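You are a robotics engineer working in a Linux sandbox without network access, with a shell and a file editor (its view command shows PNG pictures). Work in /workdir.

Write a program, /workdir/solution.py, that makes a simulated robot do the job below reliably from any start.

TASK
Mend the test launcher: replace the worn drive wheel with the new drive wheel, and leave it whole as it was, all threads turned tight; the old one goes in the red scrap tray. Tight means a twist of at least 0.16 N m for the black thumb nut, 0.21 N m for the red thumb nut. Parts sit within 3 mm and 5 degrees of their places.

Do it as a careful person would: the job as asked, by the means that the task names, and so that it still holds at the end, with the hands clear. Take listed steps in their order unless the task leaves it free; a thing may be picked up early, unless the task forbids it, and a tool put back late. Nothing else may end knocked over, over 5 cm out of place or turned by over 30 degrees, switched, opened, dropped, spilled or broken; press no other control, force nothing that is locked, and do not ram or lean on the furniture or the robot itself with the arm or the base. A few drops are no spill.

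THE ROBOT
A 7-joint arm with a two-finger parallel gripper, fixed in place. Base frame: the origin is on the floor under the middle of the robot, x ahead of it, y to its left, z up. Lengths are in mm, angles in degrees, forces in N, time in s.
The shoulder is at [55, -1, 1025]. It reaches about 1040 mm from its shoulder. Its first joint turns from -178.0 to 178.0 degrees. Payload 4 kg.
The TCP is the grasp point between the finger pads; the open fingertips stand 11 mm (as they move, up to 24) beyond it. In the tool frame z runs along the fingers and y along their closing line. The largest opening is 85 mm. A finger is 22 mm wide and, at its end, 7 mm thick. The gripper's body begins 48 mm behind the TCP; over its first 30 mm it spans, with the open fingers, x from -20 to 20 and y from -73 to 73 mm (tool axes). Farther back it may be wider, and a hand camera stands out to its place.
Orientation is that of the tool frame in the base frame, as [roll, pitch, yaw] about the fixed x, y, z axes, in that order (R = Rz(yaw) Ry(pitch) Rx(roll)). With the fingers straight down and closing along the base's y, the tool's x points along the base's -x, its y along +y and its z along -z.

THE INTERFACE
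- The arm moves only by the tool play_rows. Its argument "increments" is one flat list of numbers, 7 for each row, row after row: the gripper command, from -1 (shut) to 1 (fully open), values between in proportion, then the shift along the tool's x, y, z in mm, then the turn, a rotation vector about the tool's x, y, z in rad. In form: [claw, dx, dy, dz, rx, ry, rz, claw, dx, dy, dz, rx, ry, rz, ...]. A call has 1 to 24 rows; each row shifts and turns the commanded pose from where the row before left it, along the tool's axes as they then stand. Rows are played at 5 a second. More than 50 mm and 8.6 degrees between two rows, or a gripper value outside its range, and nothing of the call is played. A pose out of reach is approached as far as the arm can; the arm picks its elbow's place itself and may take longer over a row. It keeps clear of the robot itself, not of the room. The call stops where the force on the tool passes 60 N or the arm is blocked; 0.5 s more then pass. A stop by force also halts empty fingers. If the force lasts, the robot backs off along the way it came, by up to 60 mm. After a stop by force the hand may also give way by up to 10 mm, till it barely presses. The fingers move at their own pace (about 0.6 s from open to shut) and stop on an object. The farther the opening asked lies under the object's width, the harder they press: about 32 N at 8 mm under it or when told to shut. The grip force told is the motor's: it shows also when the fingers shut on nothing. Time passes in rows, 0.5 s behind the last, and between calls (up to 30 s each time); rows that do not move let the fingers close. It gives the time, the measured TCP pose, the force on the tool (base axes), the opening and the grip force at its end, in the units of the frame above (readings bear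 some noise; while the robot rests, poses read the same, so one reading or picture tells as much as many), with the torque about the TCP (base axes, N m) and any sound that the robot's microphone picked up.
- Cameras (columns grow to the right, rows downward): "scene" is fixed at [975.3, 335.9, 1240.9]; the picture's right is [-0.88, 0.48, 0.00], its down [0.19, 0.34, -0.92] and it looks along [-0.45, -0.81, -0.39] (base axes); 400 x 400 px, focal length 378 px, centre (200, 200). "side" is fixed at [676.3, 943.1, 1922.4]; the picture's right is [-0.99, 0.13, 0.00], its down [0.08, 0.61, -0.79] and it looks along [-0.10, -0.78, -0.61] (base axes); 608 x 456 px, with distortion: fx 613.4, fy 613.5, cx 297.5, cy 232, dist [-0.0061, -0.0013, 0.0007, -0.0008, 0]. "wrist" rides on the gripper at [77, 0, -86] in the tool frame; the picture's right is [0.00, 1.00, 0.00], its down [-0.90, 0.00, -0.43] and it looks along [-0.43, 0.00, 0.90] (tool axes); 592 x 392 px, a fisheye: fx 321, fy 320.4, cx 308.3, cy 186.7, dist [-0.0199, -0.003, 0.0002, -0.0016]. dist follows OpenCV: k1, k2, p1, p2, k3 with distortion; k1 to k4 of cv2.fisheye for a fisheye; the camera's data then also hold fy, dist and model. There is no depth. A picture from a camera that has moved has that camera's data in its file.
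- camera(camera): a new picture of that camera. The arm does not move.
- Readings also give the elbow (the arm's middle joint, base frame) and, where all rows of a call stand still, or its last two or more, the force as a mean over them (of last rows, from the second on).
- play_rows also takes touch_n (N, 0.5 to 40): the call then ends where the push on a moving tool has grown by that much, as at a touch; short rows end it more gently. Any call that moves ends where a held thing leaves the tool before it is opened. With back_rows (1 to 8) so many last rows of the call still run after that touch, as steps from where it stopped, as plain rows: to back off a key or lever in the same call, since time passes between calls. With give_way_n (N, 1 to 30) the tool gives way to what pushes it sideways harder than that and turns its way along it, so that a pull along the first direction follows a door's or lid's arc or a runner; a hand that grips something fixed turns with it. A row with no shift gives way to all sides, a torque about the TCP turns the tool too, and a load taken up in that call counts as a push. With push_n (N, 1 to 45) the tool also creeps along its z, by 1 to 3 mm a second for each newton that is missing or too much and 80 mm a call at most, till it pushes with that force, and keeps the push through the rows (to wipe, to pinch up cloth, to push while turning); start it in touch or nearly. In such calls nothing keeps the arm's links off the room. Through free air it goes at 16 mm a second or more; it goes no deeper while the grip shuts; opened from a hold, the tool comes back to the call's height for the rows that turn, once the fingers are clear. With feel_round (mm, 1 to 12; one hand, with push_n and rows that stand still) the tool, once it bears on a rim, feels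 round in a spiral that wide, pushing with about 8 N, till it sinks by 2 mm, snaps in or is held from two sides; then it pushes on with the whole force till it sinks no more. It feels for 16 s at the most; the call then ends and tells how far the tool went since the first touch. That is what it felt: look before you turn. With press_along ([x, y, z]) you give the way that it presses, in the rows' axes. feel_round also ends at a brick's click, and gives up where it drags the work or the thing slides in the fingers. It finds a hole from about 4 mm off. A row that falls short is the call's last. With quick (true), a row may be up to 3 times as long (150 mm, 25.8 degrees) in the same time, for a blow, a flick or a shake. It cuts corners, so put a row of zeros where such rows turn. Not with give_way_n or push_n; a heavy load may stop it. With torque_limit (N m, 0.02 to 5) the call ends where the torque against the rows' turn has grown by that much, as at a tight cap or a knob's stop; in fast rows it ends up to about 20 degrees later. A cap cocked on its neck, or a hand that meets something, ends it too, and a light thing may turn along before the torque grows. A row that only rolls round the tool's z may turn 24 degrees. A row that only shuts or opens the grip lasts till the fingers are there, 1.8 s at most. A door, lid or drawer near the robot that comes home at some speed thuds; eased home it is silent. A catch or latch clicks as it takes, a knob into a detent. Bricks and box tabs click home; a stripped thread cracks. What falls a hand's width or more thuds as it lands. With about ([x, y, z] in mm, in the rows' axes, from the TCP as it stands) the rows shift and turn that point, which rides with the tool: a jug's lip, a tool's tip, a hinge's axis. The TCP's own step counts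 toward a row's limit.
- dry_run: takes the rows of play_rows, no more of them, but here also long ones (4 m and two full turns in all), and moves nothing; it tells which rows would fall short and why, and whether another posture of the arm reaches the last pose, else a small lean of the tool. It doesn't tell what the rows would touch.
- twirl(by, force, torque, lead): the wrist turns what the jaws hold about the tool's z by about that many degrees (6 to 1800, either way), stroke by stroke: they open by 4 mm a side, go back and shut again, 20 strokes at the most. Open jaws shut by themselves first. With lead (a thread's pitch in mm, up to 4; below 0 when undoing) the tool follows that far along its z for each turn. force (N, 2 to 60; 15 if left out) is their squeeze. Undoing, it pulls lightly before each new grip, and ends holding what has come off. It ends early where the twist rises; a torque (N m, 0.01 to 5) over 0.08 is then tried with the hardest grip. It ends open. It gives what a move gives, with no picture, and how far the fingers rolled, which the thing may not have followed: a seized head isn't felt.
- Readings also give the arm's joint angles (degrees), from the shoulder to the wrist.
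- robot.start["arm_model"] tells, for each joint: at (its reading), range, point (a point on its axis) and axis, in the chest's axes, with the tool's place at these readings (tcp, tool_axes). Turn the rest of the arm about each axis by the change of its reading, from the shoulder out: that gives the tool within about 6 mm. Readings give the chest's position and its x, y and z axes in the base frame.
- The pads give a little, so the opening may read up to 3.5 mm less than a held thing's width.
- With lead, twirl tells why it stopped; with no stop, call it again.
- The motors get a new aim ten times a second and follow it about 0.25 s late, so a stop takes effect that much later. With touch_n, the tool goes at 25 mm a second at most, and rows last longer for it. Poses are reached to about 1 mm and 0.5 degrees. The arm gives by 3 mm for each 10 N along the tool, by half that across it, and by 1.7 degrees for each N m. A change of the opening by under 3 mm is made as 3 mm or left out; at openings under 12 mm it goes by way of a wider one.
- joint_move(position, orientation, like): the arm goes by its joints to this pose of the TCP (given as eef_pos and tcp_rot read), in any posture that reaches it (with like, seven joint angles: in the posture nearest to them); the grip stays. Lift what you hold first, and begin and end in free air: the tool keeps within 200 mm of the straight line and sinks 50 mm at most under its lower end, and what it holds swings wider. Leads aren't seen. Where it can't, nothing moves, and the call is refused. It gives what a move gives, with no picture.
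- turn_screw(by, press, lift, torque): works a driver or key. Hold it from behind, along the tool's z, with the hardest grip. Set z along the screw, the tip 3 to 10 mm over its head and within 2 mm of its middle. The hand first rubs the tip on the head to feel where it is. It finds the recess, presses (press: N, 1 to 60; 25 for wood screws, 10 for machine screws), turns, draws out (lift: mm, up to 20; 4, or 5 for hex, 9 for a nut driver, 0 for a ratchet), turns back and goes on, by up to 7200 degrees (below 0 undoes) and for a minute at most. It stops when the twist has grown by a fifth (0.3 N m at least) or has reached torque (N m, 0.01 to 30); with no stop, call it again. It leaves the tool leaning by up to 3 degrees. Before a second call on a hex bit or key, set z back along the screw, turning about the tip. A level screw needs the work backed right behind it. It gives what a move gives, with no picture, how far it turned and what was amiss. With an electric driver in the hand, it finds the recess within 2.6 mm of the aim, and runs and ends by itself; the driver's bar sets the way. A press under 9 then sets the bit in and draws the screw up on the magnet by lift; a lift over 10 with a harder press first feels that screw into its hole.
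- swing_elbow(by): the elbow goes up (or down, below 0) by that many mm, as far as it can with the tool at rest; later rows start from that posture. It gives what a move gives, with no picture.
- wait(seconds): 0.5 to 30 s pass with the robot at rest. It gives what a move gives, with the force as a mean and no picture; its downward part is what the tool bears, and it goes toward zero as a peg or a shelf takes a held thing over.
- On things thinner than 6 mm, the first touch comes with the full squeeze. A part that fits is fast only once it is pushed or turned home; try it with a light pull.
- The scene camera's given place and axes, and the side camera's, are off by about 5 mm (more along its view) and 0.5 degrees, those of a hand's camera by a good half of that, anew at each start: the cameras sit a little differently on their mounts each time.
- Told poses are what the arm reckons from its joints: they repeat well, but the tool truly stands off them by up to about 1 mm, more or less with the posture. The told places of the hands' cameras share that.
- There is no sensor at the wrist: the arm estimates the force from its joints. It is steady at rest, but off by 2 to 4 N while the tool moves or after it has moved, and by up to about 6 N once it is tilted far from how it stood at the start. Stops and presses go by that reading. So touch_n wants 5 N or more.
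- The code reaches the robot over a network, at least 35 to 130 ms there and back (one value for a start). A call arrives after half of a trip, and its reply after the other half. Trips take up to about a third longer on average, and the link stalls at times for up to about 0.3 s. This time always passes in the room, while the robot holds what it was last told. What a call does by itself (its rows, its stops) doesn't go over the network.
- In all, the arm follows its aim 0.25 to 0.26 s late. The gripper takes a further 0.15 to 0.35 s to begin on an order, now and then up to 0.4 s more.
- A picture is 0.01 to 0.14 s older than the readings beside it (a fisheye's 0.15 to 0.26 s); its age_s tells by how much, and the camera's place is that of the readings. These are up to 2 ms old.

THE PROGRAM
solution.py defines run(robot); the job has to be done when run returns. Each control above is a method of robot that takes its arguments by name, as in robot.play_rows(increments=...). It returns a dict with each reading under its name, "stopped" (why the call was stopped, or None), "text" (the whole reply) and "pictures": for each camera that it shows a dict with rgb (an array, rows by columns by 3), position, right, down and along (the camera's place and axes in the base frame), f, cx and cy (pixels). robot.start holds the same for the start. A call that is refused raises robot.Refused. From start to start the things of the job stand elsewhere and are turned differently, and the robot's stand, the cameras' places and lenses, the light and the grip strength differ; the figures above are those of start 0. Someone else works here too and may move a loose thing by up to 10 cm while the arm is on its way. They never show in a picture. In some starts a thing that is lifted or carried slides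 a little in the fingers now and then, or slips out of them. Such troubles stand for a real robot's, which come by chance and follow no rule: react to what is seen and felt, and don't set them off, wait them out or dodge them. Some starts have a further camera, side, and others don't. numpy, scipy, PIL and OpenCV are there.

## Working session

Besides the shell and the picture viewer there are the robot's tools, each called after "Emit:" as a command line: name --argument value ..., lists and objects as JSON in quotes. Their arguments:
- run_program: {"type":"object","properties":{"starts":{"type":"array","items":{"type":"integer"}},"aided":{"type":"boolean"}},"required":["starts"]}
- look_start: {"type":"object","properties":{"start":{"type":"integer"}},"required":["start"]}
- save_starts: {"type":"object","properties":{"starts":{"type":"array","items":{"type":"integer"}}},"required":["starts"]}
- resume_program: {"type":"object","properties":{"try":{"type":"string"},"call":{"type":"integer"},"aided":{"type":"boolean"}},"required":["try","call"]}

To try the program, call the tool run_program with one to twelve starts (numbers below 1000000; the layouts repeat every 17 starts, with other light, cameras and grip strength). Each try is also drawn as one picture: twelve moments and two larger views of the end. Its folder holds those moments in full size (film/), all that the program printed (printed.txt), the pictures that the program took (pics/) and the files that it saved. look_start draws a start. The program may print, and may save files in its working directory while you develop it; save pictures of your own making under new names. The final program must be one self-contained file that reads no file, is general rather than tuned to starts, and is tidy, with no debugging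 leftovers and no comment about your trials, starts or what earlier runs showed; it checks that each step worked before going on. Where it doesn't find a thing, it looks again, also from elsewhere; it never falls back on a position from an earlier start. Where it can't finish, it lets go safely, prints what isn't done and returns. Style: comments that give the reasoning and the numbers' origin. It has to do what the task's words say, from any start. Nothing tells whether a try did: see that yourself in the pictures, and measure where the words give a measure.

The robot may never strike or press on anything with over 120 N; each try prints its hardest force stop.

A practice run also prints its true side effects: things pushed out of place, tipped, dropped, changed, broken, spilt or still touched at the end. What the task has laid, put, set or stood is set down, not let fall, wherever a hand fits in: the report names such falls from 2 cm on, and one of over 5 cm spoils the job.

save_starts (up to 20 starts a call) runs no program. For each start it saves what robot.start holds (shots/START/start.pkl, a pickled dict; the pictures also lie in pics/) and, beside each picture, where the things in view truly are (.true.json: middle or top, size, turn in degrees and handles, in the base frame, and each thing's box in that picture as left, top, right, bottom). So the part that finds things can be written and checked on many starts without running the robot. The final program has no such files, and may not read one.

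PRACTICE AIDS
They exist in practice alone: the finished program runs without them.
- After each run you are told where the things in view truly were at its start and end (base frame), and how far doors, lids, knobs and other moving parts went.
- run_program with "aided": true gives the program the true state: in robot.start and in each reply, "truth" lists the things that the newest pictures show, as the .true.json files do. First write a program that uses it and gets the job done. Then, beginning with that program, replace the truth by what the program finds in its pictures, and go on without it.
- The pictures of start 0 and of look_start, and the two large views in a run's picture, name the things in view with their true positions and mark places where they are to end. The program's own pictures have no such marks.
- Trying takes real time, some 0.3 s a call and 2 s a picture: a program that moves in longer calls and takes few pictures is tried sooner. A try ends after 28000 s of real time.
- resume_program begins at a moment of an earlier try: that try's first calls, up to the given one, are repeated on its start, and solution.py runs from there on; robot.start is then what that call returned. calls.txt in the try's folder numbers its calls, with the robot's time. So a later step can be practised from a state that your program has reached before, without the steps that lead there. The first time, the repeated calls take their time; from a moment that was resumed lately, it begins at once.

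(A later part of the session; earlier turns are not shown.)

```bash
cd /workdir && sed -n 480,1012p p2.py
```

```text
        for view in overviews:
            self.table.note(view, self.things())
        return overviews

    def suspects(self, views, part):
        """Where the part's colour shows on the table or on a known thing: places at its foot, best first."""
        blot, others = replace(part.upright, marks=()), self.things(but=part)
        tops, found = self.table.tops(others), []
        for view in views:
            view = view.less([other.hull(2.0) for other in others if other.kind.colour == blot.colour])
            for level in np.unique(tops) if blot.round else [self.table.level]:
                near = at_level(view.origin, level + blot.height)
                for score, top, yaw in view.search(blot, near, 1.3 * (view.origin[2] - near[2])):
                    borne = np.any(abs(self.table.at(tops, plan_grid(top, 5, 5)) - level) < 1)
                    # The table round it tells a part from its likeness on a leaflet.
                    if borne and (level > self.table.level + 1 or view.table_round(blot, top, yaw) > 0.3):
                        found.append((score, at_level(top, level)))
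        places = []
        for _, foot in sorted(found, key=lambda match: -match[0]):
            if all(np.linalg.norm(foot - place) > 25 for place in places):
                places.append(foot)
        return places

    def inspect(self, part, foot):
        """Look straight down at a place, and see whether the part lies there, and how."""
        part.top = None
        options = [(rise / 2, foot + (part.kind.height + rise) * UP - tool_axes(yaw, LOOK_DOWN) @ CAMERA, yaw, LOOK_DOWN)
                   for yaw in self.yaws(WHEEL, 0) for rise in (160, 200, 240)]
        if np.isinf(self.rate(options, 85.0, part).min()):
            return False
        self.travel(*self.stance(options, 85.0, part))
        view = self.look()
        sightings = {kind: view.find(kind, foot + kind.height * UP, 25.0) for kind in lies(part.upright)}
        DEBUG("inspect", view.n, part.name, foot, [s and (np.round(s.top, 1), round(s.yaw), round(float(s.edges), 2), round(float(s.colour), 2)) for s in sightings.values()])
        # Whole circles leave no doubt, and a nut that shows its collar would pass for upright too.
        for kind in sorted(sightings, key=lambda kind: kind.face.arched):
            if sightings[kind]:
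                part.kind, part.top, part.yaw = kind, sightings[kind].top, sightings[kind].yaw
                return True
        return False

    def spot_on_pin(self, views, part):
        """Search along a part's own pin: what slips out over it drops back, or catches on it."""
        kind, seat = part.upright.pinned, self.seats[part]
        tops = seat + np.arange(0.0, self.perch(part) - seat[2] + 1)[:, None] * UP
        axes = np.array([turned(self.yaw)] * len(tops))
        top = tops[np.argmax(np.nansum([view.edges(kind, tops, axes, 1.5) for view in views], axis=(0, 1)))]
        fits = [view.fit(kind, top, self.yaw, span=3) for view in views]
        found = any(seen.sure and seen.colour > 0.7 for seen in fits)
        if found:
            part.kind, part.top, part.yaw = part.upright, top, self.yaw
        return found

    def locate(self, part, views=()):
        """Look for a part: in the views at hand, then afresh from above, then from further places."""
        part.top = None
        for lookouts in ((), LOOKOUTS[:3], LOOKOUTS[3:]):
            views = [self.look_from(*lookout) for lookout in lookouts] or views
            if views and part in self.seats and self.spot_on_pin(views, part):
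                return
            if any(self.inspect(part, foot) for foot in self.suspects(views, part)[:4]):
                return
        raise Setback(f"the {part.name} is not to be seen")

    def find_worn_wheel(self):
        """Tell the worn wheel by its brown, dull tyre; give its index."""
        for turn in (0, 40, -40):
            self.travel(self.on_launcher(0, -40, 200), self.yaw + 90 + turn, 10.0)
            view = self.look()
            wear = [view.tint(WORN_WHEEL, wheel.top) - view.tint(WHEEL, wheel.top) for wheel in self.wheels]
            if max(wear) > 0 and min(wear) < -0.4:
                return int(np.argmax(wear))
        raise Unfinished("neither wheel looks worn beside the other")

    # ---- moving among things

    def plan(self, corners, level):
        """A way along (x, y, yaw, lean) corners, at that level or as high as is needed.

        Gives how badly it suits, its poses, and the level that clears everything at its end.
        """
        arm = self.arm
        body = hand(arm.opening if self.held else 85.0)
        if self.held:
            body = np.vstack([body, (self.carried().hull() - arm.tcp) @ arm.axes])
        heights = self.table.heights(self.things(), 10.0, 2.5, [self.held] if self.held else [])
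        poses = [corners[0]]
        for a, b in zip(corners, corners[1:]):  # two to a row
            poses += list(np.linspace(a, b, 3 + 2 * int(max(apart(a, b) / 32, np.hypot(*(b - a)[2:]) / 7)))[1:])
        axes = [tool_axes(*pose[2:]) for pose in poses]
        clear = np.array([np.max(self.table.at(heights, at_level(pose, 0) + body @ a.T) - body @ a[2]) + 15
                          for pose, a in zip(poses, axes)])
        level = max(level, clear.max())
        levels = np.linspace(max(level, arm.aim[2]), level, len(poses))
        places = np.array([highest(at_level(pose, z), a) for pose, z, a in zip(poses, levels, axes)])
        # Far out the arm cannot keep the level; most of the 15 mm to spare may go for that.
        short = clear - places[:, 2]
        trouble = np.inf if short.max() > max(short[0], 12) else sum(map(self.table.strain, places, axes))
        return trouble, [(place, *pose[2:]) for place, pose in zip(places, poses)][::2], clear[-1]

    def travel(self, point, yaw, lean):
        """Up, across and down to the point, or to as near above it as is clear."""
        arm = self.arm
        ends = [np.r_[arm.aim[:2], arm.yaw, arm.lean], np.r_[point[:2], unwound(yaw, point), lean]]
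        # Where the straight way is awkward, the hand turns while it is upright and nearer to the robot.
        inner = [np.r_[(SHOULDER[:2] + (end[:2] - SHOULDER[:2]) * min(520 / apart(end, SHOULDER), 1)), end[2], 0]
                 for end in ends]
        trouble, poses, clear = self.plan(ends, point[2])
        if trouble:
            trouble, poses, clear = min((trouble, poses, clear), self.plan([ends[0], *inner, ends[1]], point[2]),
                                        key=lambda way: way[0])
        DEBUG("way", trouble, len(poses))
        if np.isinf(trouble):
            raise Setback("the arm cannot reach over what is in the way")
        if poses[0][0][2] > arm.aim[2] + 1:
            arm.move(poses[0][0])
        if not self.held:
            arm.gap = 85.0  # wide open, the fingers hide least from the camera
        arm.lift_elbow()
        arm.run([row for pose in poses[1:] for row in arm.rows_to(*pose)])
        arm.lift_elbow()
        if arm.aim[2] > max(clear, point[2]) + 1:
            arm.move(at_level(point, max(clear, point[2])))

    def untwist(self):
        """Should the wrist have flipped over, bring it back by the joints, high above the table."""
        arm = self.arm
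        *_, swivel, bend, _ = arm.reading["joint angles"]
        if bend < 0 or abs(swivel) > 135:
            with contextlib.suppress(Setback):
                self.travel(resting(bearing(arm.aim)), arm.yaw, arm.lean)
            if arm.tcp[2] > self.table.level + Table.TALLEST:
                arm.swing_to(bearing(arm.aim), LOOK_DOWN)

    def rate(self, options, opening, part):
        """To each (cost, TCP, yaw, lean) add what it lacks in room and reach; inf if it cannot be."""
        # Each grade asks for more room, and takes unknown things to be steeper: from
        # a leaning leaflet (68 degrees) to a wall.
        grades = [self.table.heights(self.things(but=part), margin, slope, [part] * (part.top is not None))
                  for margin, slope in ((2, 2.5), (6, 4), (10, 8), (14, 30))]
        body, costs = hand(opening), np.full(len(options), np.inf)
        for i, (cost, tcp, yaw, lean) in enumerate(options):
            axes, yaw = tool_axes(yaw, lean), unwound(yaw, tcp)
            if abs(yaw - bearing(tcp)) > SWING or self.table.strain(tcp, axes):
                continue
            headroom = highest(tcp + 170 * UP, axes)[2] - tcp[2]
            if headroom > HOVER + 10:
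                points = tcp + body @ axes.T
                grade = sum(np.all(points[:, 2] > self.table.at(heights, points) - 1) for heights in grades)
                costs[i] = (cost + (np.inf, 60, 25, 8, 0)[grade] + abs(yaw - self.arm.yaw) / 40
                            + max(self.table.level + 190 - tcp[2] - headroom, 0) / 6)
        return costs

    def stance(self, options, opening, part):
        """The TCP, yaw and lean of the best option."""
        costs = self.rate(options, opening, part)
        if np.isinf(costs.min(initial=np.inf)):
            raise Setback(f"no room for the hand at the {part.name}")
        _, tcp, yaw, lean = options[costs.argmin()]
        return tcp, unwound(yaw, tcp), lean

    def yaws(self, kind, yaw):
        """The hand's yaws for a part that lies at yaw."""
        return self.yaw + np.arange(0, 360, 15) if kind.round else (yaw, yaw + 180)

    @staticmethod
    def grip_point(part, yaw, lean):
        """Where the TCP goes so that the pads' ends take the part's sides."""
        kind = part.kind
        pad = (kind.bite + kind.crown) / 2  # from the tips to the middle of the patch that grips
        corner = 11 * abs(np.sin(np.radians(lean)))  # a leaning finger's corner dips by this
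        patch = part.top + (pad - kind.bite + corner) * UP
        return patch - (fingertip(kind.girth) - pad) * tool_axes(yaw, lean)[:, 2]

    def grips(self, part):
        """The plain ways to take a part, as (cost, TCP, yaw, lean)."""
        return [(abs(lean), self.grip_point(part, yaw, lean), yaw, lean)
                for yaw in self.yaws(part.kind, part.yaw) for lean in (0, 8, 15, 22, 30, -8, -15, -25)]

    def right(self, part, tries):
        """Bring a part that fell a quarter turn nearer to upright, or else to where that can be done.

        It is taken with the hand leaning one way and set down with the hand leaning the other.
        A nut that shows its collar comes onto its edge, collar to the wrist, and from there upright.
        """
        arm, order = self.arm, lies(part.upright)
        order = order[order.index(part.kind):]

        def tip_grip(foot, yaw):
            return 0, foot + order[0].waist * UP - tool_axes(yaw, TIPPING[0]) @ tipping_hold(*order[:2]), yaw, TIPPING[0]

        foot = part.top - part.kind.height * UP
        yaws = [part.yaw] if part.kind.face.arched and part.kind.threaded else self.yaws(part.kind, part.yaw)
        options = [tip_grip(foot, yaw) for yaw in yaws] + [(25 + 40 * tries + cost, *rest) for cost, *rest in self.grips(part)]
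        tcp, yaw, lean = self.stance(options, part.kind.gape, part)
        self.travel(tcp + HOVER * UP, yaw, lean)
        self.lower(tcp, yaw, part.kind.gape)
        self.grip(part)
        middle = arm.axes.T @ (foot + part.kind.waist * UP - arm.tcp) * [1, 0, 1]
        self.lift(8.0)

        back = self.hold_yaw * (not part.kind.round)
        tipped = lean == TIPPING[0]
        DEBUG("right", part.name, len(order), "tipped", tipped, "middle", middle, "opening", arm.opening)
        if tipped:
            order, lean, back = order[1:], TIPPING[1], 0
        places = list(itertools.product(self.table.clearings(self.things()), self.yaws(WHEEL, 0)))
        # Where it is set down there must be room for the next grip as well.
        ahead = self.rate([tip_grip(*place) for place in places], part.kind.gape, part) if order[1:] else [0] * len(places)
        options = [(cost + apart(place, foot) / 40, place + order[0].waist * UP - tool_axes(yaw - back, lean) @ middle, yaw - back, lean)
                   for cost, (place, yaw) in zip(np.minimum(ahead, 25 if tipped else np.inf), places)]
        tcp, yaw, lean = self.stance(options, part.kind.girth + 12, part)
        self.travel(tcp + HOVER * UP, yaw, lean)
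        self.set_down(tcp)
        part.kind = order[0]
        foot = at_level(arm.tcp + arm.axes @ middle, self.table.level)
        part.top = foot + part.kind.height * UP
        self.travel(arm.aim + HOVER * UP, yaw, lean)
        self.inspect(part, foot)

    def seize(self, part):
        """Get a part into the jaws, upright, having seen it there a moment before."""
        for tries in range(8):
            if part.top is None:
                self.locate(part)
            if part.kind != part.upright:
                self.right(part, tries // 3)
                continue
            if part.kind.threaded and self.on_pin(part):
                return self.unscrew(part)
            tcp, yaw, lean = self.stance(self.grips(part), part.kind.gape, part)
            self.travel(tcp + HOVER * UP, yaw, lean)
            seen = self.look().fit(part.kind.pinned if self.on_pin(part) else part.kind, part.top, part.yaw, span=8)
            if not seen.sure:
                part.top = None
                continue
            shift = apart(seen.top, part.top)
            part.top, part.yaw = seen.top, seen.yaw
            if shift < 5:
                yaw = yaw if part.kind.round else yaw + wrap(part.yaw - yaw, 180)
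                self.lower(self.grip_point(part, yaw, lean), yaw, part.kind.gape)
                return self.grip(part)
        raise Setback(f"the {part.name} is not where it was seen")

    def lower(self, tcp, yaw, gape):
        """Lower the open fingers, feeling for what the pictures may have missed."""
        arm = self.arm
        arm.jaws(gape)
        arm.move(tcp + 26 * UP, yaw)
        arm.centre(tcp + 26 * UP)
        arm.move(arm.aim - 26 * UP, step=4.0, touch_n=10)
        arm.centre(tcp)

    def pinch(self, part):
        """Shut the jaws, and tell by their opening that the part is between them."""
        arm = self.arm
        arm.jaws(0.0)
        # The pads give, so the opening reads up to 3.5 mm under the part's width.
        if not -4.5 < arm.opening - part.kind.girth < 2.5:
            arm.jaws(part.kind.gape)
            part.top = None
            raise Setback(f"the jaws did not shut on the {part.name}")

    def grip(self, part):
        """Take hold of a part, and note how it lies in the jaws."""
        arm = self.arm
        self.pinch(part)
        self.held = part
        self.hold = arm.axes.T @ (part.top - arm.tcp) * [1, 0, 1]  # the jaws centre it across
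        self.hold_yaw, self.hold_lean = 180 * round((part.yaw - arm.yaw) / 180), arm.lean

    def release(self):
        part, lying = self.held, self.carried()
        part.top, part.yaw, self.held = lying.top, lying.yaw, None
        self.arm.jaws(part.kind.girth + 12)

    def surround(self, nut, yaw):
        """Bring the fingers straight down round a nut on its pin, and shut them on it."""
        tcp = self.grip_point(nut, yaw, 0)
        self.travel(tcp + HOVER * UP, yaw, 0.0)
        self.lower(tcp, yaw, nut.kind.gape)
        self.pinch(nut)

    def unscrew(self, nut):
        """Undo a nut until a light pull brings it up."""
        arm, loose = self.arm, self.seats[nut] + THREAD * UP
        first = bearing(loose) - STROKE / 2
        self.surround(nut, first)
        for strokes in (strokes_for(loose[2] - nut.top[2]) + 2, 2, 2, 3, 3):
            for count in range(strokes):
                stopped = arm.stroke(-1, let_go=count < strokes - 1)
                if stopped:
                    raise Setback(stopped)
            nut.top = at_level(loose, max(nut.top[2], loose[2]))
            self.grip(nut)
            rest = arm.aim
            if not arm.go(rest + 9 * UP, step=1.5, touch_n=10):
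                return
            self.check_hold()
            self.held = None
            arm.move(rest)
            arm.jaws(42.0)
            arm.move(rest, first)
        raise Unfinished(f"the {nut.name} does not come off")

    def take(self, part):
        """Pick a part up, from wherever it is."""
        self.seize(part)
        self.lift(self.perch(part) + 6 - self.carried().top[2] if self.on_pin(part) else 8.0)

    def lift(self, rise):
        """Begin to lift slowly, so that a snag stops the arm and nothing is wrenched."""
        self.arm.move(self.arm.aim + max(rise, 1) * UP, step=4.0, touch_n=20)
        self.check_hold()

    def carry_over(self, tops, yaw, leans=(0,)):
        """Carry the held part over one of these places; give the TCP that sets it down there."""
        part = self.held
        yaws = self.yaws(part.kind, yaw - self.hold_yaw)
        options = []
        for (rank, top), turn, tilt in itertools.product(enumerate(tops), yaws, leans):
            lean = self.hold_lean + tilt
            dip = part.kind.face.length / 2 * np.sin(np.radians(abs(tilt)))
            cost = 3 * rank + 3 * abs(tilt) + 200 * (not part.kind.round and turn != yaws[0])
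            options.append((cost, top + dip * UP - tool_axes(turn, lean) @ self.hold, turn, lean))
        tcp, turn, lean = self.stance(options, part.kind.girth + 12, part)
        self.travel(tcp + HOVER * UP, turn, lean)
        self.check_hold()
        return tcp

    def set_down(self, tcp):
        """Lower the held part until what is under it bears it; then let go."""
        arm = self.arm
        arm.move(tcp + 32 * UP)
        touched = arm.go(tcp + 10 * UP, step=5.0, touch_n=8) or arm.feel_down(tcp[2] - 12)
        self.check_hold()
        if not touched or arm.tcp[2] > tcp[2] + 12:
            raise Setback("something else is where the part was to stand")
        self.release()

    def park(self, part):
        """Set the held part down on a bare piece of the table."""
        for _ in range(3):
            things = self.things()
            if part.kind.round and self.on_pin(self.guard):
                # The long guard is the hardest to find room for, so its place is kept free.
                things.append(Part("guard", GUARD, self.table.spot(self.guard, things), self.guard.yaw))
            lying = self.carried()
            top = self.table.spot(lying, things)
            tcp = self.carry_over([top], lying.yaw)
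            self.look()
            lying.top = top
            if self.table.bare[lying.distance(self.table.points) < 8].mean() > 0.97:
                self.set_down(tcp)
                part.top = at_level(part.top, top[2])
                return
        raise Setback("the table is not bare where it was")

    # ---- the steps

    def remove(self, part):
        self.take(part)
        self.park(part)

    def lay_in_tray(self):
        """Set the held wheel down in the tray, which is looked at once more on the way."""
        tray, height = self.tray, self.table.level + TRAY_FLOOR + self.held.kind.height
        for _ in range(3):
            if tray.top is None:
                self.locate(tray)
            places = [at_level(tray.top, height) + x * turned(tray.yaw)[:, 0] for x in (0, 15, -15)]
            tcp = self.carry_over(places, 0, (0, 7, 14, 21))
            seen = self.look().fit(TRAY, tray.top, tray.yaw, span=8)
            if seen.sure and apart(seen.top, tray.top) < 6:
                return self.set_down(tcp)
            tray.top, tray.yaw = (seen.top, seen.yaw) if seen.sure else (None, 0.0)
        raise Setback("the tray is not where it was seen")

    def in_tray(self, wheel):
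        low = wheel.top[2] < self.table.level + TRAY_FLOOR + wheel.kind.height + 8
        return low and self.tray.top is not None and self.tray.distance(wheel.top) < -wheel.kind.girth / 2

    def scrap(self, wheel):
        """Bring the worn wheel into the tray, and see that it lies there."""
        if wheel.top is None:
            self.locate(wheel)
        if not self.in_tray(wheel):
            self.take(wheel)
            self.lay_in_tray()
            self.travel(self.arm.aim + 60 * UP, self.arm.yaw, self.arm.lean)
            seen = self.look().fit(wheel.kind, wheel.top, span=10, depth=6)
            wheel.top = seen.top if seen.sure else None
            if not (seen.sure and self.in_tray(wheel)):
                raise Setback("the worn wheel is not seen in the tray")

    def check_lie(self):
        """See that the held part has not slid in the fingers; after one new grip, touch decides."""
        part, expected = self.held, self.carried()
        seen = self.look(at_held=True).fit(part.kind.pinned, expected.top, expected.yaw, span=6)
        if (seen.edges < 0.25 or apart(seen.top, expected.top) > 3) and part not in self.regripped:
            self.regripped.add(part)
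            raise Setback(f"the {part.name} has shifted in the fingers")

    def put_on(self, part):
        """Put a part over its pin, down to its seat or, if it is a nut, to its thread."""
        arm = self.arm
        rest = self.seats[part] + THREAD * UP * part.kind.threaded
        self.take(part)
        self.carry_over([rest], self.yaw)
        self.check_lie()
        tcp = rest - arm.aim_axes @ self.hold
        over = tcp + (self.perch(part) + 6 - rest[2]) * UP
        arm.move(over)
        arm.centre(over)
        for feel in (True, True, False):
            arm.feel_down(tcp[2] - 8)
            self.check_hold()
            above = self.carried().top[2] - rest[2]
            DEBUG("above", above)
            # Caught on the pin it stands 4 mm too high or more. Pressed, it may slide up in the pads.
            if -6 < above < 2.3:
                self.release()
                arm.resume()
                part.top, part.yaw = rest, self.yaw
                return
            if feel and above > 0:
                arm.play([arm.row()] * 5, push_n=8, feel_round=5, press_along=(-arm.axes[2]).tolist())
                arm.resume()
                arm.move(arm.aim + 1.5 * UP)
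        arm.go(at_level(arm.aim, over[2]), step=4.0, touch_n=25)
        arm.resume()
        raise Setback(f"the {part.name} stops {above:.0f} mm off its place")

    def tighten(self, nut):
        """Run a nut down its thread; tell whether it came tight."""
        arm, seat = self.arm, self.seats[nut]
        # Plain strokes are thrice as fast as twirl; they stop a turn short of the seat.
        strokes = strokes_for(nut.top[2] - seat[2]) - 1
        self.surround(nut, bearing(seat) + STROKE / 2 * (strokes > 0))
        for _ in range(strokes):
            if arm.stroke(1):
                break
        arm.jaws(42.0)
        arm.move(at_level(seat, arm.aim[2]), bearing(seat), 0.0)
        met = False
        for _ in range(8):
            again = met
            met = "rose" in arm.twirl(by=90 if again else 720, force=30, torque=TIGHT, lead=PITCH)
            DEBUG("twirl", arm.reading["stopped"], arm.reading.get("fingers rolled"), arm.reading.get("strokes"))
            # Tight is when a further go meets the torque within the wind-up of wrist and pads.
            if again and met and abs(arm.reading["fingers rolled"]) < 30:
                return True
        return False

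    def fasten(self, nut):
        """Put a nut on, turn it tight, and feel that it sits as low as it should."""
        seat = self.seats[nut]
        if nut.top is None:
            self.locate(nut)
        if not self.on_pin(nut):
            self.put_on(nut)
        tight = self.tighten(nut)
        self.arm.move(self.arm.aim + 25 * UP, lean=0.0)
        above = self.touch(seat, 12.0) - seat[2]
        DEBUG("nut above", above)
        if not tight or abs(above) > 1.5:
            nut.top = seat + max(above, 0) * UP
            self.take(nut)
            raise Setback(f"the {nut.name} did not come tight on its seat")
        nut.top = seat

    def persist(self, step, *parts):
        """Do a step; after a setback put down what is held and begin the step afresh."""
        for _ in range(ATTEMPTS):
            try:
                self.untwist()
                if self.holding():
                    self.park(self.held)
                return step(*parts)
            except Setback as setback:
                print(f"Trying again: {setback}.")
        raise Unfinished("it kept going wrong")

    def steps(self):
        """Do the job, naming each step before it begins."""
        yield "find the launcher, the new wheel and the tray"
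        self.find_launcher()
        overviews = self.persist(self.measure_launcher)
        for part in (self.new_wheel, self.tray):
            self.persist(self.locate, part, overviews)
        yield "take off the red nuts and the guard"
        for part in (*self.red_nuts, self.guard):
            self.persist(self.remove, part)
        yield "take the worn wheel off and put it in the tray"
        side = self.persist(self.find_worn_wheel)
        worn, nut = self.wheels[side], self.black_nuts[side]
        worn.name, worn.kind, worn.upright = "worn wheel", WORN_WHEEL, WORN_WHEEL
        self.persist(self.remove, nut)
        self.persist(self.scrap, worn)
        yield "fit the new wheel and tighten the black nuts"
        self.seats[self.new_wheel] = self.seats.pop(worn)
        self.persist(self.put_on, self.new_wheel)
        for nut in (nut, self.black_nuts[1 - side]):
            self.persist(self.fasten, nut)
        yield "fit the guard and tighten the red nuts"
        self.persist(self.put_on, self.guard)
        for nut in self.red_nuts:
            self.persist(self.fasten, nut)

    def withdraw(self):
        """Leave nothing in the hand, and the hand clear of everything."""
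        arm = self.arm
        if self.holding():
            try:
                self.park(self.held)
            except Unfinished:
                if self.holding():
                    arm.feel_down(self.table.level)
                    self.release()
        if self.table:
            arm.jaws(max(arm.gap, min(arm.opening + 10, 85.0)))
            arm.go(highest(at_level(arm.aim, self.table.level + Table.TALLEST + 40), arm.axes))


def run(robot):
    job, step = Job(robot), None
    try:
        for step in job.steps():
            print(f"Step: {step}.")
        print("Done: the new wheel is in, the launcher is whole and tight, the worn wheel is in the tray.")
    except (Unfinished, robot.Refused) as trouble:
        print(f"Not done: {step}, and all that follows it ({trouble}).")
    job.withdraw()
```

```bash
cd /workdir && cat dev.py e3.py mk.sh rep.sh ev.sh sh.sh lib.py; ./sh.sh 023_start8 108 126
```

```text
# ---- development wrapper
import sys as _sys, pickle as _pickle, traceback as _tb
_LOG = open('log.txt', 'w')
def DEBUG(*a):
    print('   ##', *[np.round(x, 2) if isinstance(x, (float, np.ndarray)) else x for x in a], file=_LOG, flush=True)
_run = run
class _Spy:
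    def __init__(s, robot):
        s.r = robot; s.start = robot.start; s.Refused = robot.Refused; s.n = 0
    def __getattr__(s, name):
        f = getattr(s.r, name)
        def g(**kw):
            s.n += 1
            st = [x.name for x in _tb.extract_stack()[:-1] if x.name not in ('run', '<module>', 'play', 'steps', 'persist', '<listcomp>', '_look2', 'go', 'move', 'picture') and x.filename == __file__]
            r = f(**kw)
            k = {a: b for a, b in kw.items() if a not in ('increments', 'press_along', 'like', 'orientation')}
            if name == 'camera':
                print(s.n, 'camera', '>'.join(st), file=_LOG, flush=True)
                if r.get('truth'):
                    _pickle.dump(r['truth'], open('truth_%03d.pkl' % s.n, 'wb'))
                    if st[-2] == 'inspect':
                        for t in r['truth']:
                            if 'centre' in t and apart(t['centre'], r['pictures']['wrist']['position']) < 45: DEBUG('true', t['name'], t['centre'], 'yaw', t.get('yaw'), 'tilt', t.get('tilt'))
            else:
                print(s.n, 't%.0f' % r['time_s'], '>'.join(st), len(kw.get('increments', [])) // 7 or name, k or '', 'p', r['eef_pos'], 'r', [round(x) for x in r['tcp_rot']], 'F', [round(x) for x in r['force']], 'T', r['wrist_torque'][2], 'el', [round(x) for x in r['elbow']], 'j', [round(x) for x in r['joint angles']], 'op', r['opening'], (r['stopped'] or '')[:110], ' '.join(l for l in r['text'].splitlines() if any(w in l for w in ('sound', 'heard', 'crack', 'thud', 'click'))), file=_LOG, flush=True)
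            return r
        return g
_look, _fit = Job.look, View.fit
def _look2(self, *a, **k):
    v = _look(self, *a, **k); v.n = self.robot.n
    _pickle.dump({'mount': self.mount, 'open': np.packbits(v.open > 0.5), 'tcp': self.arm.tcp, 'axes': self.arm.axes, 'opening': self.arm.opening,
                  'middle': self.middle, 'yaw': self.yaw, 'bare': self.table and np.packbits(self.table.bare),
                  'things': [(p.name, p.top, p.yaw) for p in self.things()]}, open('look_%03d.pkl' % v.n, 'wb'))
    return v
def _fit2(self, kind, top, yaw=0.0, span=6.0, depth=0.0):
    s = _fit(self, kind, top, yaw, span, depth)
    who = _tb.extract_stack()[-2].name
    if who not in ('<genexpr>', '<listcomp>', 'measure_launcher', 'find'):
        DEBUG('fit', getattr(self, 'n', 0), who, kind.colour, kind.face.length, 'from', top, 'd', s.top - top, 'dyaw', float(s.yaw - yaw), 'e', float(s.edges), 'c', float(s.colour))
    return s
Job.look, View.fit = _look2, _fit2
def run(robot):
    import builtins
    def both(*a, **k):
        builtins.print(*a, **k)
        if 'file' not in k: builtins.print('>>>', *a, file=_LOG, flush=True)
    globals()['print'] = both
    np.set_printoptions(suppress=True, linewidth=200)
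    _run(_Spy(robot))

def let_fall(job, rng, point):
    """open the jaws in mid move"""
    arm = job.arm
    job.travel(point, unwound(arm.yaw, point), job.hold_lean)
    way = turned(rng.uniform(0, 360))[:, 0] * rng.uniform(20, 80)
    arm.gap = job.held.kind.girth + 14
    arm.go(arm.aim + way, step=np.linalg.norm(way) / 3.5)
    arm.jaws(0.0); job.holding()
def _run(robot):
    job = Job(robot); arm = job.arm
    rng = np.random.default_rng(int(abs(robot.start['pictures']['scene']['rgb'].sum())) % 9999)
    for step in job.steps():
        if 'red nuts' in step: break
    for part in (job.red_nuts[0],) * 3 + (job.new_wheel,) * 2:
        try:
            if job.holding() and job.held is not part: job.persist(lambda: None)
            if not job.held: job.persist(job.take, part)
            places = [p for p in job.table.clearings(job.things()) if apart(p, SHOULDER) < 610]
            let_fall(job, rng, places[rng.integers(min(len(places), 10))] + 170 * UP)
            print('dropped', part.name)
            job.persist(job.take, part)
            print('recovered', part.name)
        except (Unfinished, robot.Refused) as e:
            print('FAILED', part.name, e)
    job.withdraw()
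#!/bin/sh
cat p1.py p2.py dev.py > solution.py; python3 -c "import ast;ast.parse(open('solution.py').read())"
#!/bin/bash
# compact report of runs
for d in runs/$1_start*; do echo "== $d $(grep -E '^[0-9]+ t' $d/log.txt | tail -1 | cut -d' ' -f1,2)"
grep -E "## above" $d/log.txt | awk '{printf "%s ",$3}'; echo -n '| nut '; grep -E "## nut above" $d/log.txt | awk '{printf "%s ",$4}'; echo -n '| tw '; grep "## twirl" $d/log.txt | awk '{printf "%d ",$(NF-1)}'; echo
grep -E "## fit [0-9]+ (seize|check_lie|scrap|lay_in_tray)" $d/log.txt | python3 -c "
import sys,re
for l in sys.stdin:
    m=re.search(r'fit (\d+) (\w+) (\w+) .* d \[(.*)\] dyaw (\S+) e (\S+) c (\S+)',l); d=[float(x) for x in m[4].split()]
    if float(m[6])<0.33 or float(m[7])<0.7 or (d[0]**2+d[1]**2)**.5>2.5: print('   odd',m[1],m[2],m[3],d,m[5],m[6],m[7])"
grep -E ">>> (Trying|Not)" $d/log.txt | uniq -c
grep -E "^[0-9]+ t" $d/log.txt | grep -E " op [0-9.]+ +[a-zA-Z]" | grep -v -E "the force on the tool changed|the twist at the wrist rose|it sank" | cut -c1-260
done
#!/bin/bash
# events of harness runs
for d in runs/$1_start*; do echo "== $d"; awk '/^[0-9]+ /{n=$1} />>>|## (inspect|true|right)|## way [1-9i]/ && n>52 {print n": "$0}' $d/log.txt | grep -v "Step:" | sed -E 's/np.float64//g; s/array//g; s/ +/ /g; s/, /,/g; s/## //; s/; the commanded.*//; s/Trying again: //; s/ thumb nut//; s/\(\(//g' | cut -c1-170 | uniq -f1 | head -${2:-45}; done
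#!/bin/bash
# sh.sh run from to : short log lines
awk -v a=$2 -v b=$3 '/^[0-9]+ /{n=$1} n>=a && n<=b' runs/$1/log.txt | sed -E 's/_run>//; s/ F \[[^]]*\] T [-0-9.]+//; s/; the commanded pose.*//; s/\(the readings are.*//; s/np.float64//g; s/array//g; s/, /,/g; s/take>seize>//' | cut -c1-${4:-210}
import sys,pickle,runpic,re,glob,time
exec(open('/workdir/p1.py').read()+open('/workdir/p2.py').read())
np.set_printoptions(precision=2,suppress=True,linewidth=200)
def DEBUG(*a): pass
def look_of(run,n): return pickle.load(open(f'runs/{run}/look_{n:03d}.pkl','rb'))
def looks(run): return sorted(int(f.split('_')[-1][:-4]) for f in glob.glob(f'runs/{run}/look_*.pkl'))
def view_of(run,n):
    L=look_of(run,n); v=View(runpic.pic(run,n),L['mount']); v.n=n
    v.open=np.unpackbits(L['open'])[:v.open.size].reshape(v.open.shape).astype(np.float32); return v,L
class R: start={"opening":85,'eef_pos':[300,-300,1100],'tcp_rot':[180,0,135]}
def job_of(L):
    j=Job(R); j.place_launcher(L['middle'],L['yaw'])
    j.table.bare=np.unpackbits(L['bare'])[:j.table.bare.size].reshape(j.table.bare.shape)>0
    th=[t for t in L['things'] if t[0]!='launcher']
    parts=[j.guard,*j.red_nuts,*j.black_nuts,*j.wheels,j.new_wheel,j.tray]
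    for p in parts: p.top=None
    for t in th:
        n='wheel' if t[0]=='worn wheel' else t[0]
        p=[p for p in parts if p.name==n and p.top is None][0]; p.top,p.yaw=t[1],t[2]
        if t[0]=='worn wheel': p.kind=p.upright=WORN_WHEEL
    return j
def draw(im,v,pts,col,s):
    for p in v.project(pts): cv2.circle(im,(int((p[0]+.5)*s),int((p[1]+.5)*s)),1,col,-1)
108 t237 locate><genexpr>>inspect>travel 3  p [250.2,-501.5,803.2] r [-180,-25,-30] el [19,-284,1332] j [-97,43,-25,106,-7,17,56] op 84.8  
109 t238 locate><genexpr>>inspect>look 2  p [250.2,-501.4,803.3] r [-180,-25,-30] el [19,-284,1333] j [-97,43,-25,106,-7,17,56] op 84.8  
110 camera locate><genexpr>>inspect>look
   ## true red thumb nut [271.0,-528.0,747.0] yaw 120.0 tilt 180
   ## inspect 110 red nut [ 279.7  -518.73  739.26] [(([ 271.7,-528.2, 749.3]),0,0.65,0.97),None,(([ 271.7,-528.1, 754.3]),0,0.64,0.7)]
   ## way 0 12
111 t240 right>travel 1  p [250.5,-501.4,811.2] r [-180,-25,-30] el [20,-279,1337] j [-97,42,-25,106,-7,18,56] op 84.8  
112 t243 right>travel 11  p [282.5,-528.2,811.2] r [180,40,0] el [307,-302,1183] j [-50,68,5,47,26,91,47] op 84.8  
113 t244 right>lower>jaws 1  p [282.3,-528.4,811.5] r [-180,40,0] el [308,-302,1181] j [-50,68,5,47,26,91,47] op 46.1  
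114 t245 right>lower 1  p [282.6,-528.7,791.9] r [-180,40,0] el [311,-305,1170] j [-50,70,5,47,26,90,46] op 46.1  
115 t246 right>lower>centre 1  p [282.7,-528.5,792.2] r [-180,40,0] el [311,-305,1170] j [-50,70,5,47,26,90,46] op 46.1  
116 t248 right>lower 7 {'touch_n': 10} p [282.4,-528.2,766.1] r [-180,40,0] el [314,-309,1155] j [-50,72,5,47,26,88,46] op 46.1  
117 t249 right>grip>pinch>jaws 1  p [282.5,-528.2,766.4] r [-180,40,0] el [314,-309,1155] j [-50,72,5,47,26,88,46] op 27.5  
118 t251 right>lift 3 {'touch_n': 20} p [282.6,-528.1,775.2] r [-180,40,0] el [313,-307,1161] j [-50,71,5,47,26,88,46] op 27.5  
   ## right red nut 3 tipped True middle [ 5.93  0.   23.9 ] opening 27.5
   ## way 0 14
119 t253 right>travel 2  p [282.7,-528.1,809.2] r [-180,40,0] el [309,-302,1180] j [-50,68,5,47,26,91,47] op 27.5  
120 t256 right>travel 13  p [400.3,-533.2,814.3] r [179,-48,2] el [-31,-371,1203] j [-103,66,-47,85,-10,31,92] op 27.5 stopped in row 13: the arm was blocked
>>> Trying again: stopped in row 13: the arm was blocked
   ## way 0 28
121 t259 park>carry_over>travel>lift_elbow swing_elbow {'by': 200} p [400.1,-532.9,817.0] r [178,-48,3] el [74,-348,1261] j [-87,56,-15,85,-54,44,123] op 27.5  
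122 t265 park>carry_over>travel 24  p [405.2,-535.7,813.3] r [-180,30,-146] el [278,-323,1184] j [-55,67,44,54,-67,90,-51] op 27.5  
123 t267 park>carry_over>travel 3  p [405.2,-537.1,813.4] r [-179,40,-164] el [265,-320,1207] j [-56,64,42,70,-78,83,-51] op 27.5  
124 t268 park>look 2  p [405.5,-536.6,812.9] r [-179,40,-164] el [265,-320,1206] j [-56,64,42,70,-78,83,-51] op 27.5  
125 camera park>look
126 t269 park>set_down 1  p [405.3,-537.0,800.8] r [-180,40,-164] el [265,-324,1199] j [-57,65,41,70,-78,82,-51] op 27.5  
```

```bash
cd /workdir && ls runs/023_start8 | grep -v -E "^look_|^truth_" ; grep -n -E "^ *(119|120|121)\b" runs/023_start8/calls.txt | cut -c1-600; grep -E "^12[01] " runs/023_start8/log.txt; ls runs/023_start8/film; cat runs/023_start8/printed.txt | tail -30
```

```text
calls.txt
film
film.png
log.txt
pics
printed.txt
solution.py
119:119 252.6 s play_rows
120:120 256.0 s play_rows
121:121 259.2 s swing_elbow
120 t256 _run>take>seize>right>travel 13  p [400.3, -533.2, 814.3] r [179, -48, 2] F [-4, -2, -4] T 0.12 el [-31, -371, 1203] j [-103, 66, -47, 85, -10, 31, 92] op 27.5 stopped in row 13: the arm was blocked; the commanded pose is now the measured one 
121 t259 _run>park>carry_over>travel>lift_elbow swing_elbow {'by': 200} p [400.1, -532.9, 817.0] r [178, -48, 3] F [2, 2, 2] T -0.3 el [74, -348, 1261] j [-87, 56, -15, 85, -54, 44, 123] op 27.5  
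00_0s.png
01_40s.png
02_75s.png
03_113s.png
04_164s.png
05_238s.png
06_369s.png
07_512s.png
08_671s.png
09_787s.png
10_923s.png
11_1036s.png
dropped red nut
Trying again: stopped in row 13: the arm was blocked; the commanded pose is now the measured one.
recovered red nut
dropped red nut
Trying again: the red nut is not to be seen.
Trying again: the red nut is not to be seen.
Trying again: the red nut is not to be seen.
Trying again: the red nut is not to be seen.
Trying again: the red nut is not to be seen.
Trying again: the red nut is not to be seen.
Trying again: the red nut is not to be seen.
Trying again: the red nut is not to be seen.
FAILED red nut it kept going wrong
Trying again: the red nut is not to be seen.
Trying again: the red nut is not to be seen.
Trying again: the red nut is not to be seen.
Trying again: the red nut is not to be seen.
Trying again: the red nut is not to be seen.
Trying again: the red nut is not to be seen.
Trying again: the red nut is not to be seen.
Trying again: the red nut is not to be seen.
FAILED red nut it kept going wrong
dropped new wheel
recovered new wheel
dropped new wheel
recovered new wheel
```

```bash
cd /workdir && grep -l "blocked" runs/*/log.txt | head -20; grep -h "blocked" runs/0[12]*/log.txt | grep -E "^[0-9]+ t" | cut -c1-260 | head -20
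```

```text
runs/015_start108/log.txt
runs/020_start16/log.txt
runs/023_start8/log.txt
110 t280 park>set_down 1  p [273.4, -381.0, 805.2] r [180, 2, 60] F [4, 2, -4] T 0.02 op 29.2 stopped in row 1: the arm was blocked (upper arm on something outside); the commanded pose is now the measured  
118 t289 remove>take>seize>travel 2  p [275.4, -380.6, 799.9] r [180, 1, 60] F [0, 0, -1] T 0.0 op 85.1 stopped in row 2: the arm was blocked; the commanded pose is now the measured one  
128 t299 remove>take>seize>lower 7 {'touch_n': 10} p [272.6, -387.4, 788.1] r [180, 1, 60] F [1, 2, 0] T -0.05 op 46.0 stopped in row 5: the arm was blocked (upper arm on something outside); the commanded pose is now the measured  
138 t290 _run>take>seize>right>inspect>travel 23  p [202.1, -630.6, 871.8] r [180, -30, -3] F [0, -3, 1] T 0.17 el [22, -338, 1272] j [-96, 54, -10, 62, 156, -65, -83] op 85.2 stopped in row 20: the arm was blocked; the commanded pose is now the measured one 
139 t291 _run>take>seize>locate>look_from 6  p [201.9, -630.2, 924.7] r [180, -30, -3] F [0, -2, 0] T 0.01 el [35, -323, 1293] j [-94, 50, -5, 58, 153, -72, -84] op 85.2 stopped in row 4: the arm was blocked; the commanded pose is now the measured one 
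140 t292 _run>take>seize>locate>look_from 4  p [204.7, -629.8, 1036.2] r [180, -30, -3] F [-2, -1, 1] T 0.04 el [42, -306, 1313] j [-92, 47, -4, 45, 153, -87, -92] op 85.2 stopped in row 4: the arm was blocked; the commanded pose is now the measured one 
141 t294 _run>take>seize>locate>look_from 1  p [205.2, -629.9, 1039.0] r [180, -30, -3] F [1, -1, 3] T 0.13 el [43, -306, 1313] j [-92, 47, -4, 44, 153, -87, -93] op 85.2 stopped in row 1: the arm was blocked; the commanded pose is now the measured one 
120 t256 _run>take>seize>right>travel 13  p [400.3, -533.2, 814.3] r [179, -48, 2] F [-4, -2, -4] T 0.12 el [-31, -371, 1203] j [-103, 66, -47, 85, -10, 31, 92] op 27.5 stopped in row 13: the arm was blocked; the commanded pose is now the measured one 
```

```bash
cd /workdir && ./mk.sh
```

```text
(no output)
```

Emit:
run_program --starts '[4,109,101,110]'

```text
start 4: the program ran to its end; ended at 1336 s after 604 calls; force stops 0; side effects: none; picture: runs/024_start4/film.png
truly, at the start (base frame, mm): wheel guard middle [452.0, -382.0, 860.0], turned -135.0 degrees; drive wheel middle [481.0, -353.0, 814.0], turned -135.0 degrees; drive wheel middle [380.0, -584.0, 751.0], turned -139.0 degrees; black thumb nut middle [481.0, -353.0, 833.0], turned -135.0 degrees; red thumb nut middle [523.0, -311.0, 863.0], turned -135.0 degrees; black thumb nut middle [423.0, -411.0, 833.0], turned -135.0 degrees; red thumb nut middle [382.0, -453.0, 863.0], turned -135.0 degrees; worn drive wheel middle [423.0, -411.0, 814.0], turned -135.0 degrees; red scrap tray top [587.0, -177.0, 743.0], turned -135.0 degrees; scrap tray middle [587.0, -177.0, 755.0], turned -135.0 degrees; leaflet middle [591.0, -601.0, 873.0], turned -130.0 degrees
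truly, at the end (base frame, mm): wheel guard middle [452.0, -383.0, 860.0], turned -135.0 degrees; drive wheel middle [481.0, -353.0, 814.0], turned -135.0 degrees; drive wheel middle [424.0, -411.0, 814.0], turned -139.0 degrees; black thumb nut middle [481.0, -353.0, 833.0], turned -135.0 degrees; red thumb nut middle [523.0, -311.0, 863.0], turned -152.0 degrees; black thumb nut middle [423.0, -411.0, 833.0], turned -166.0 degrees; red thumb nut middle [382.0, -453.0, 863.0], turned -159.0 degrees; worn drive wheel middle [588.0, -178.0, 755.0], turned -165.0 degrees; red scrap tray top [587.0, -177.0, 743.0], turned -135.0 degrees; leaflet middle [591.0, -601.0, 873.0], turned -130.0 degrees
Step: find the launcher, the new wheel and the tray.
Step: take off the red nuts and the guard.
Trying again: stopped in row 3: the held thing left the tool; the commanded pose is now the measured one.
Step: take the worn wheel off and put it in the tray.
Step: fit the new wheel and tighten the black nuts.
Step: fit the guard and tighten the red nuts.
Done: the new wheel is in, the launcher is whole and tight, the worn wheel is in the tray.

start 109: the program ran to its end; ended at 1325 s after 550 calls; force stops 0; side effects: none; picture: runs/024_start109/film.png
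truly, at the start (base frame, mm): wheel guard middle [523.0, -453.0, 860.0], turned -135.0 degrees; drive wheel middle [552.0, -424.0, 814.0], turned -135.0 degrees; drive wheel middle [379.0, -578.0, 751.0], turned 176.0 degrees; black thumb nut middle [552.0, -424.0, 833.0], turned -135.0 degrees; red thumb nut middle [594.0, -382.0, 863.0], turned -135.0 degrees; black thumb nut middle [494.0, -482.0, 833.0], turned -135.0 degrees; red thumb nut middle [452.0, -523.0, 863.0], turned -135.0 degrees; worn drive wheel middle [494.0, -482.0, 814.0], turned -135.0 degrees; red scrap tray top [658.0, -248.0, 743.0], turned -135.0 degrees; scrap tray middle [658.0, -248.0, 755.0], turned -135.0 degrees
truly, at the end (base frame, mm): wheel guard middle [523.0, -453.0, 860.0], turned -135.0 degrees; drive wheel middle [552.0, -424.0, 814.0], turned -135.0 degrees; drive wheel middle [494.0, -482.0, 814.0], turned 151.0 degrees; black thumb nut middle [552.0, -424.0, 833.0], turned -134.0 degrees; red thumb nut middle [594.0, -382.0, 863.0], turned -178.0 degrees; black thumb nut middle [494.0, -482.0, 833.0], turned -106.0 degrees; red thumb nut middle [452.0, -523.0, 863.0], turned 179.0 degrees; worn drive wheel middle [658.0, -249.0, 755.0], turned 135.0 degrees; red scrap tray top [658.0, -248.0, 743.0], turned -135.0 degrees; leaflet middle [681.0, -556.0, 873.0], turned -131.0 degrees; scrap tray middle [658.0, -248.0, 755.0], turned -135.0 degrees
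Step: find the launcher, the new wheel and the tray.
Step: take off the red nuts and the guard.
Step: take the worn wheel off and put it in the tray.
Step: fit the new wheel and tighten the black nuts.
Step: fit the guard and tighten the red nuts.
Done: the new wheel is in, the launcher is whole and tight, the worn wheel is in the tray.

start 101: the program ran to its end; ended at 1255 s after 526 calls; force stops 0; side effects: none; picture: runs/024_start101/film.png
truly, at the start (base frame, mm): wheel guard middle [488.0, -488.0, 860.0], turned -135.0 degrees; drive wheel middle [517.0, -459.0, 814.0], turned -135.0 degrees; drive wheel middle [583.0, -581.0, 751.0], turned -124.0 degrees; black thumb nut middle [517.0, -459.0, 833.0], turned -135.0 degrees; red thumb nut middle [559.0, -417.0, 863.0], turned -135.0 degrees; black thumb nut middle [459.0, -517.0, 833.0], turned -135.0 degrees; red thumb nut middle [417.0, -559.0, 863.0], turned -135.0 degrees; worn drive wheel middle [459.0, -517.0, 814.0], turned -135.0 degrees; red scrap tray top [622.0, -283.0, 743.0], turned -135.0 degrees; scrap tray middle [622.0, -283.0, 755.0], turned -135.0 degrees
truly, at the end (base frame, mm): wheel guard middle [486.0, -488.0, 860.0], turned -135.0 degrees; drive wheel middle [517.0, -459.0, 814.0], turned -135.0 degrees; drive wheel middle [459.0, -517.0, 814.0], turned -169.0 degrees; black thumb nut middle [517.0, -459.0, 833.0], turned -135.0 degrees; red thumb nut middle [559.0, -417.0, 863.0], turned -149.0 degrees; black thumb nut middle [459.0, -517.0, 833.0], turned -149.0 degrees; red thumb nut middle [417.0, -559.0, 863.0], turned -117.0 degrees; worn drive wheel middle [621.0, -283.0, 755.0], turned 145.0 degrees; red scrap tray top [623.0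, -283.0, 743.0], turned -135.0 degrees; scrap tray middle [623.0, -283.0, 755.0], turned -135.0 degrees
Step: find the launcher, the new wheel and the tray.
Step: take off the red nuts and the guard.
Step: take the worn wheel off and put it in the tray.
Step: fit the new wheel and tighten the black nuts.
Step: fit the guard and tighten the red nuts.
Done: the new wheel is in, the launcher is whole and tight, the worn wheel is in the tray.

start 110: the program ran to its end; ended at 1247 s after 543 calls; force stops 0; side effects: none; picture: runs/024_start110/film.png
truly, at the start (base frame, mm): wheel guard middle [488.0, -346.0, 860.0], turned -135.0 degrees; drive wheel middle [517.0, -317.0, 814.0], turned -135.0 degrees; drive wheel middle [307.0, -411.0, 751.0], turned -8.0 degrees; red thumb nut middle [559.0, -276.0, 863.0], turned -135.0 degrees; red thumb nut middle [417.0, -417.0, 863.0], turned -135.0 degrees; worn drive wheel middle [459.0, -375.0, 814.0], turned -135.0 degrees; red scrap tray top [622.0, -141.0, 743.0], turned -135.0 degrees
truly, at the end (base frame, mm): wheel guard middle [488.0, -346.0, 860.0], turned -135.0 degrees; drive wheel middle [517.0, -317.0, 814.0], turned -135.0 degrees; drive wheel middle [459.0, -375.0, 814.0], turned 112.0 degrees; red thumb nut middle [559.0, -276.0, 863.0], turned 176.0 degrees; red thumb nut middle [417.0, -417.0, 863.0], turned -155.0 degrees; worn drive wheel middle [622.0, -142.0, 755.0], turned 105.0 degrees; red scrap tray top [622.0, -142.0, 743.0], turned -135.0 degrees; leaflet middle [730.0, -426.0, 873.0], turned -156.0 degrees
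Step: find the launcher, the new wheel and the tray.
Step: take off the red nuts and the guard.
Step: take the worn wheel off and put it in the tray.
Step: fit the new wheel and tighten the black nuts.
Step: fit the guard and tighten the red nuts.
Done: the new wheel is in, the launcher is whole and tight, the worn wheel is in the tray.
```

```bash
cd /workdir; ./rep.sh 024; ./ev.sh 024 20
```

```text
== runs/024_start101 526 t1255
0.01 -0.08 -0.0 -0.5 -0.7 | nut 0.4 0.5 0.2 -0.1 | tw 143 1 21 0 208 0 222 1 
== runs/024_start109 550 t1325
32.9 0.2 -0.0 0.0 -0.7 -0.3 | nut 0.3 0.4 0.1 0.0 | tw 154 1 1 21 188 1 284 1 
   odd 283 check_lie orange [-0.92, -0.68, 0.0] 0.0 0.26 0.99
538 t1270 fasten>tighten>stroke 16 {'torque_limit': 0.45} p [452.3, -523.7, 884.3] r [-180, 0, -71] F [2, 1, 0] T 0.06 el [293, -261, 1258] j [-47, 56, 17, 47, -15, 78, -11] op 27.6 stopped in row 11: the torque grew by the amount asked; the commanded pose is 
== runs/024_start110 543 t1247
20.7 -0.2 0.09 0.2 -0.4 -0.4 | nut 0.4 0.5 0.0 -0.1 | tw 159 1 0 23 165 1 209 0 
== runs/024_start4 604 t1336
20.5 0.3 0.1 21.2 -0.2 -0.2 -0.4 | nut 0.5 0.3 0.0 -0.1 | tw 162 1 22 1 165 1 202 1 
   odd 436 check_lie yellow [-2.26, -1.5, 0.0] 0.08 0.53 0.95
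   odd 451 seize red [2.99, -6.1, 0.0] 0.0 0.02 0.0
      1 >>> Trying again: stopped in row 3: the held thing left the tool; the commanded pose is now the measured one.
90 t206 remove>park>carry_over>travel 3  p [629.0, -306.0, 812.5] r [180, 0, 60] F [-1, 1, -2] T 0.02 el [349, -219, 1238] j [-36, 60, -20, 55, 18, 68, 79] op 0.0 stopped in row 3: the held thing left the tool; the commanded pose is now the measured one heard:
== runs/024_start101
524: >>> Done: the new wheel is in,the launcher is whole and tight,the worn wheel is in the tray.
== runs/024_start109
548: >>> Done: the new wheel is in,the launcher is whole and tight,the worn wheel is in the tray.
== runs/024_start110
541: >>> Done: the new wheel is in,the launcher is whole and tight,the worn wheel is in the tray.
== runs/024_start4
90: >>> stopped in row 3: the held thing left the tool
104: inspect 104 red nut [ 630.01 -304.44 739.56] [None,None,[ 631.1,-305.1,754.6]),0,0.7,1.0)]
465: inspect 465 red nut [ 744.47 -282.56 739.56] [None,None,[ 744.1,-283.4,754.6]),0,0.73,1.0)]
602: >>> Done: the new wheel is in,the launcher is whole and tight,the worn wheel is in the tray.
```

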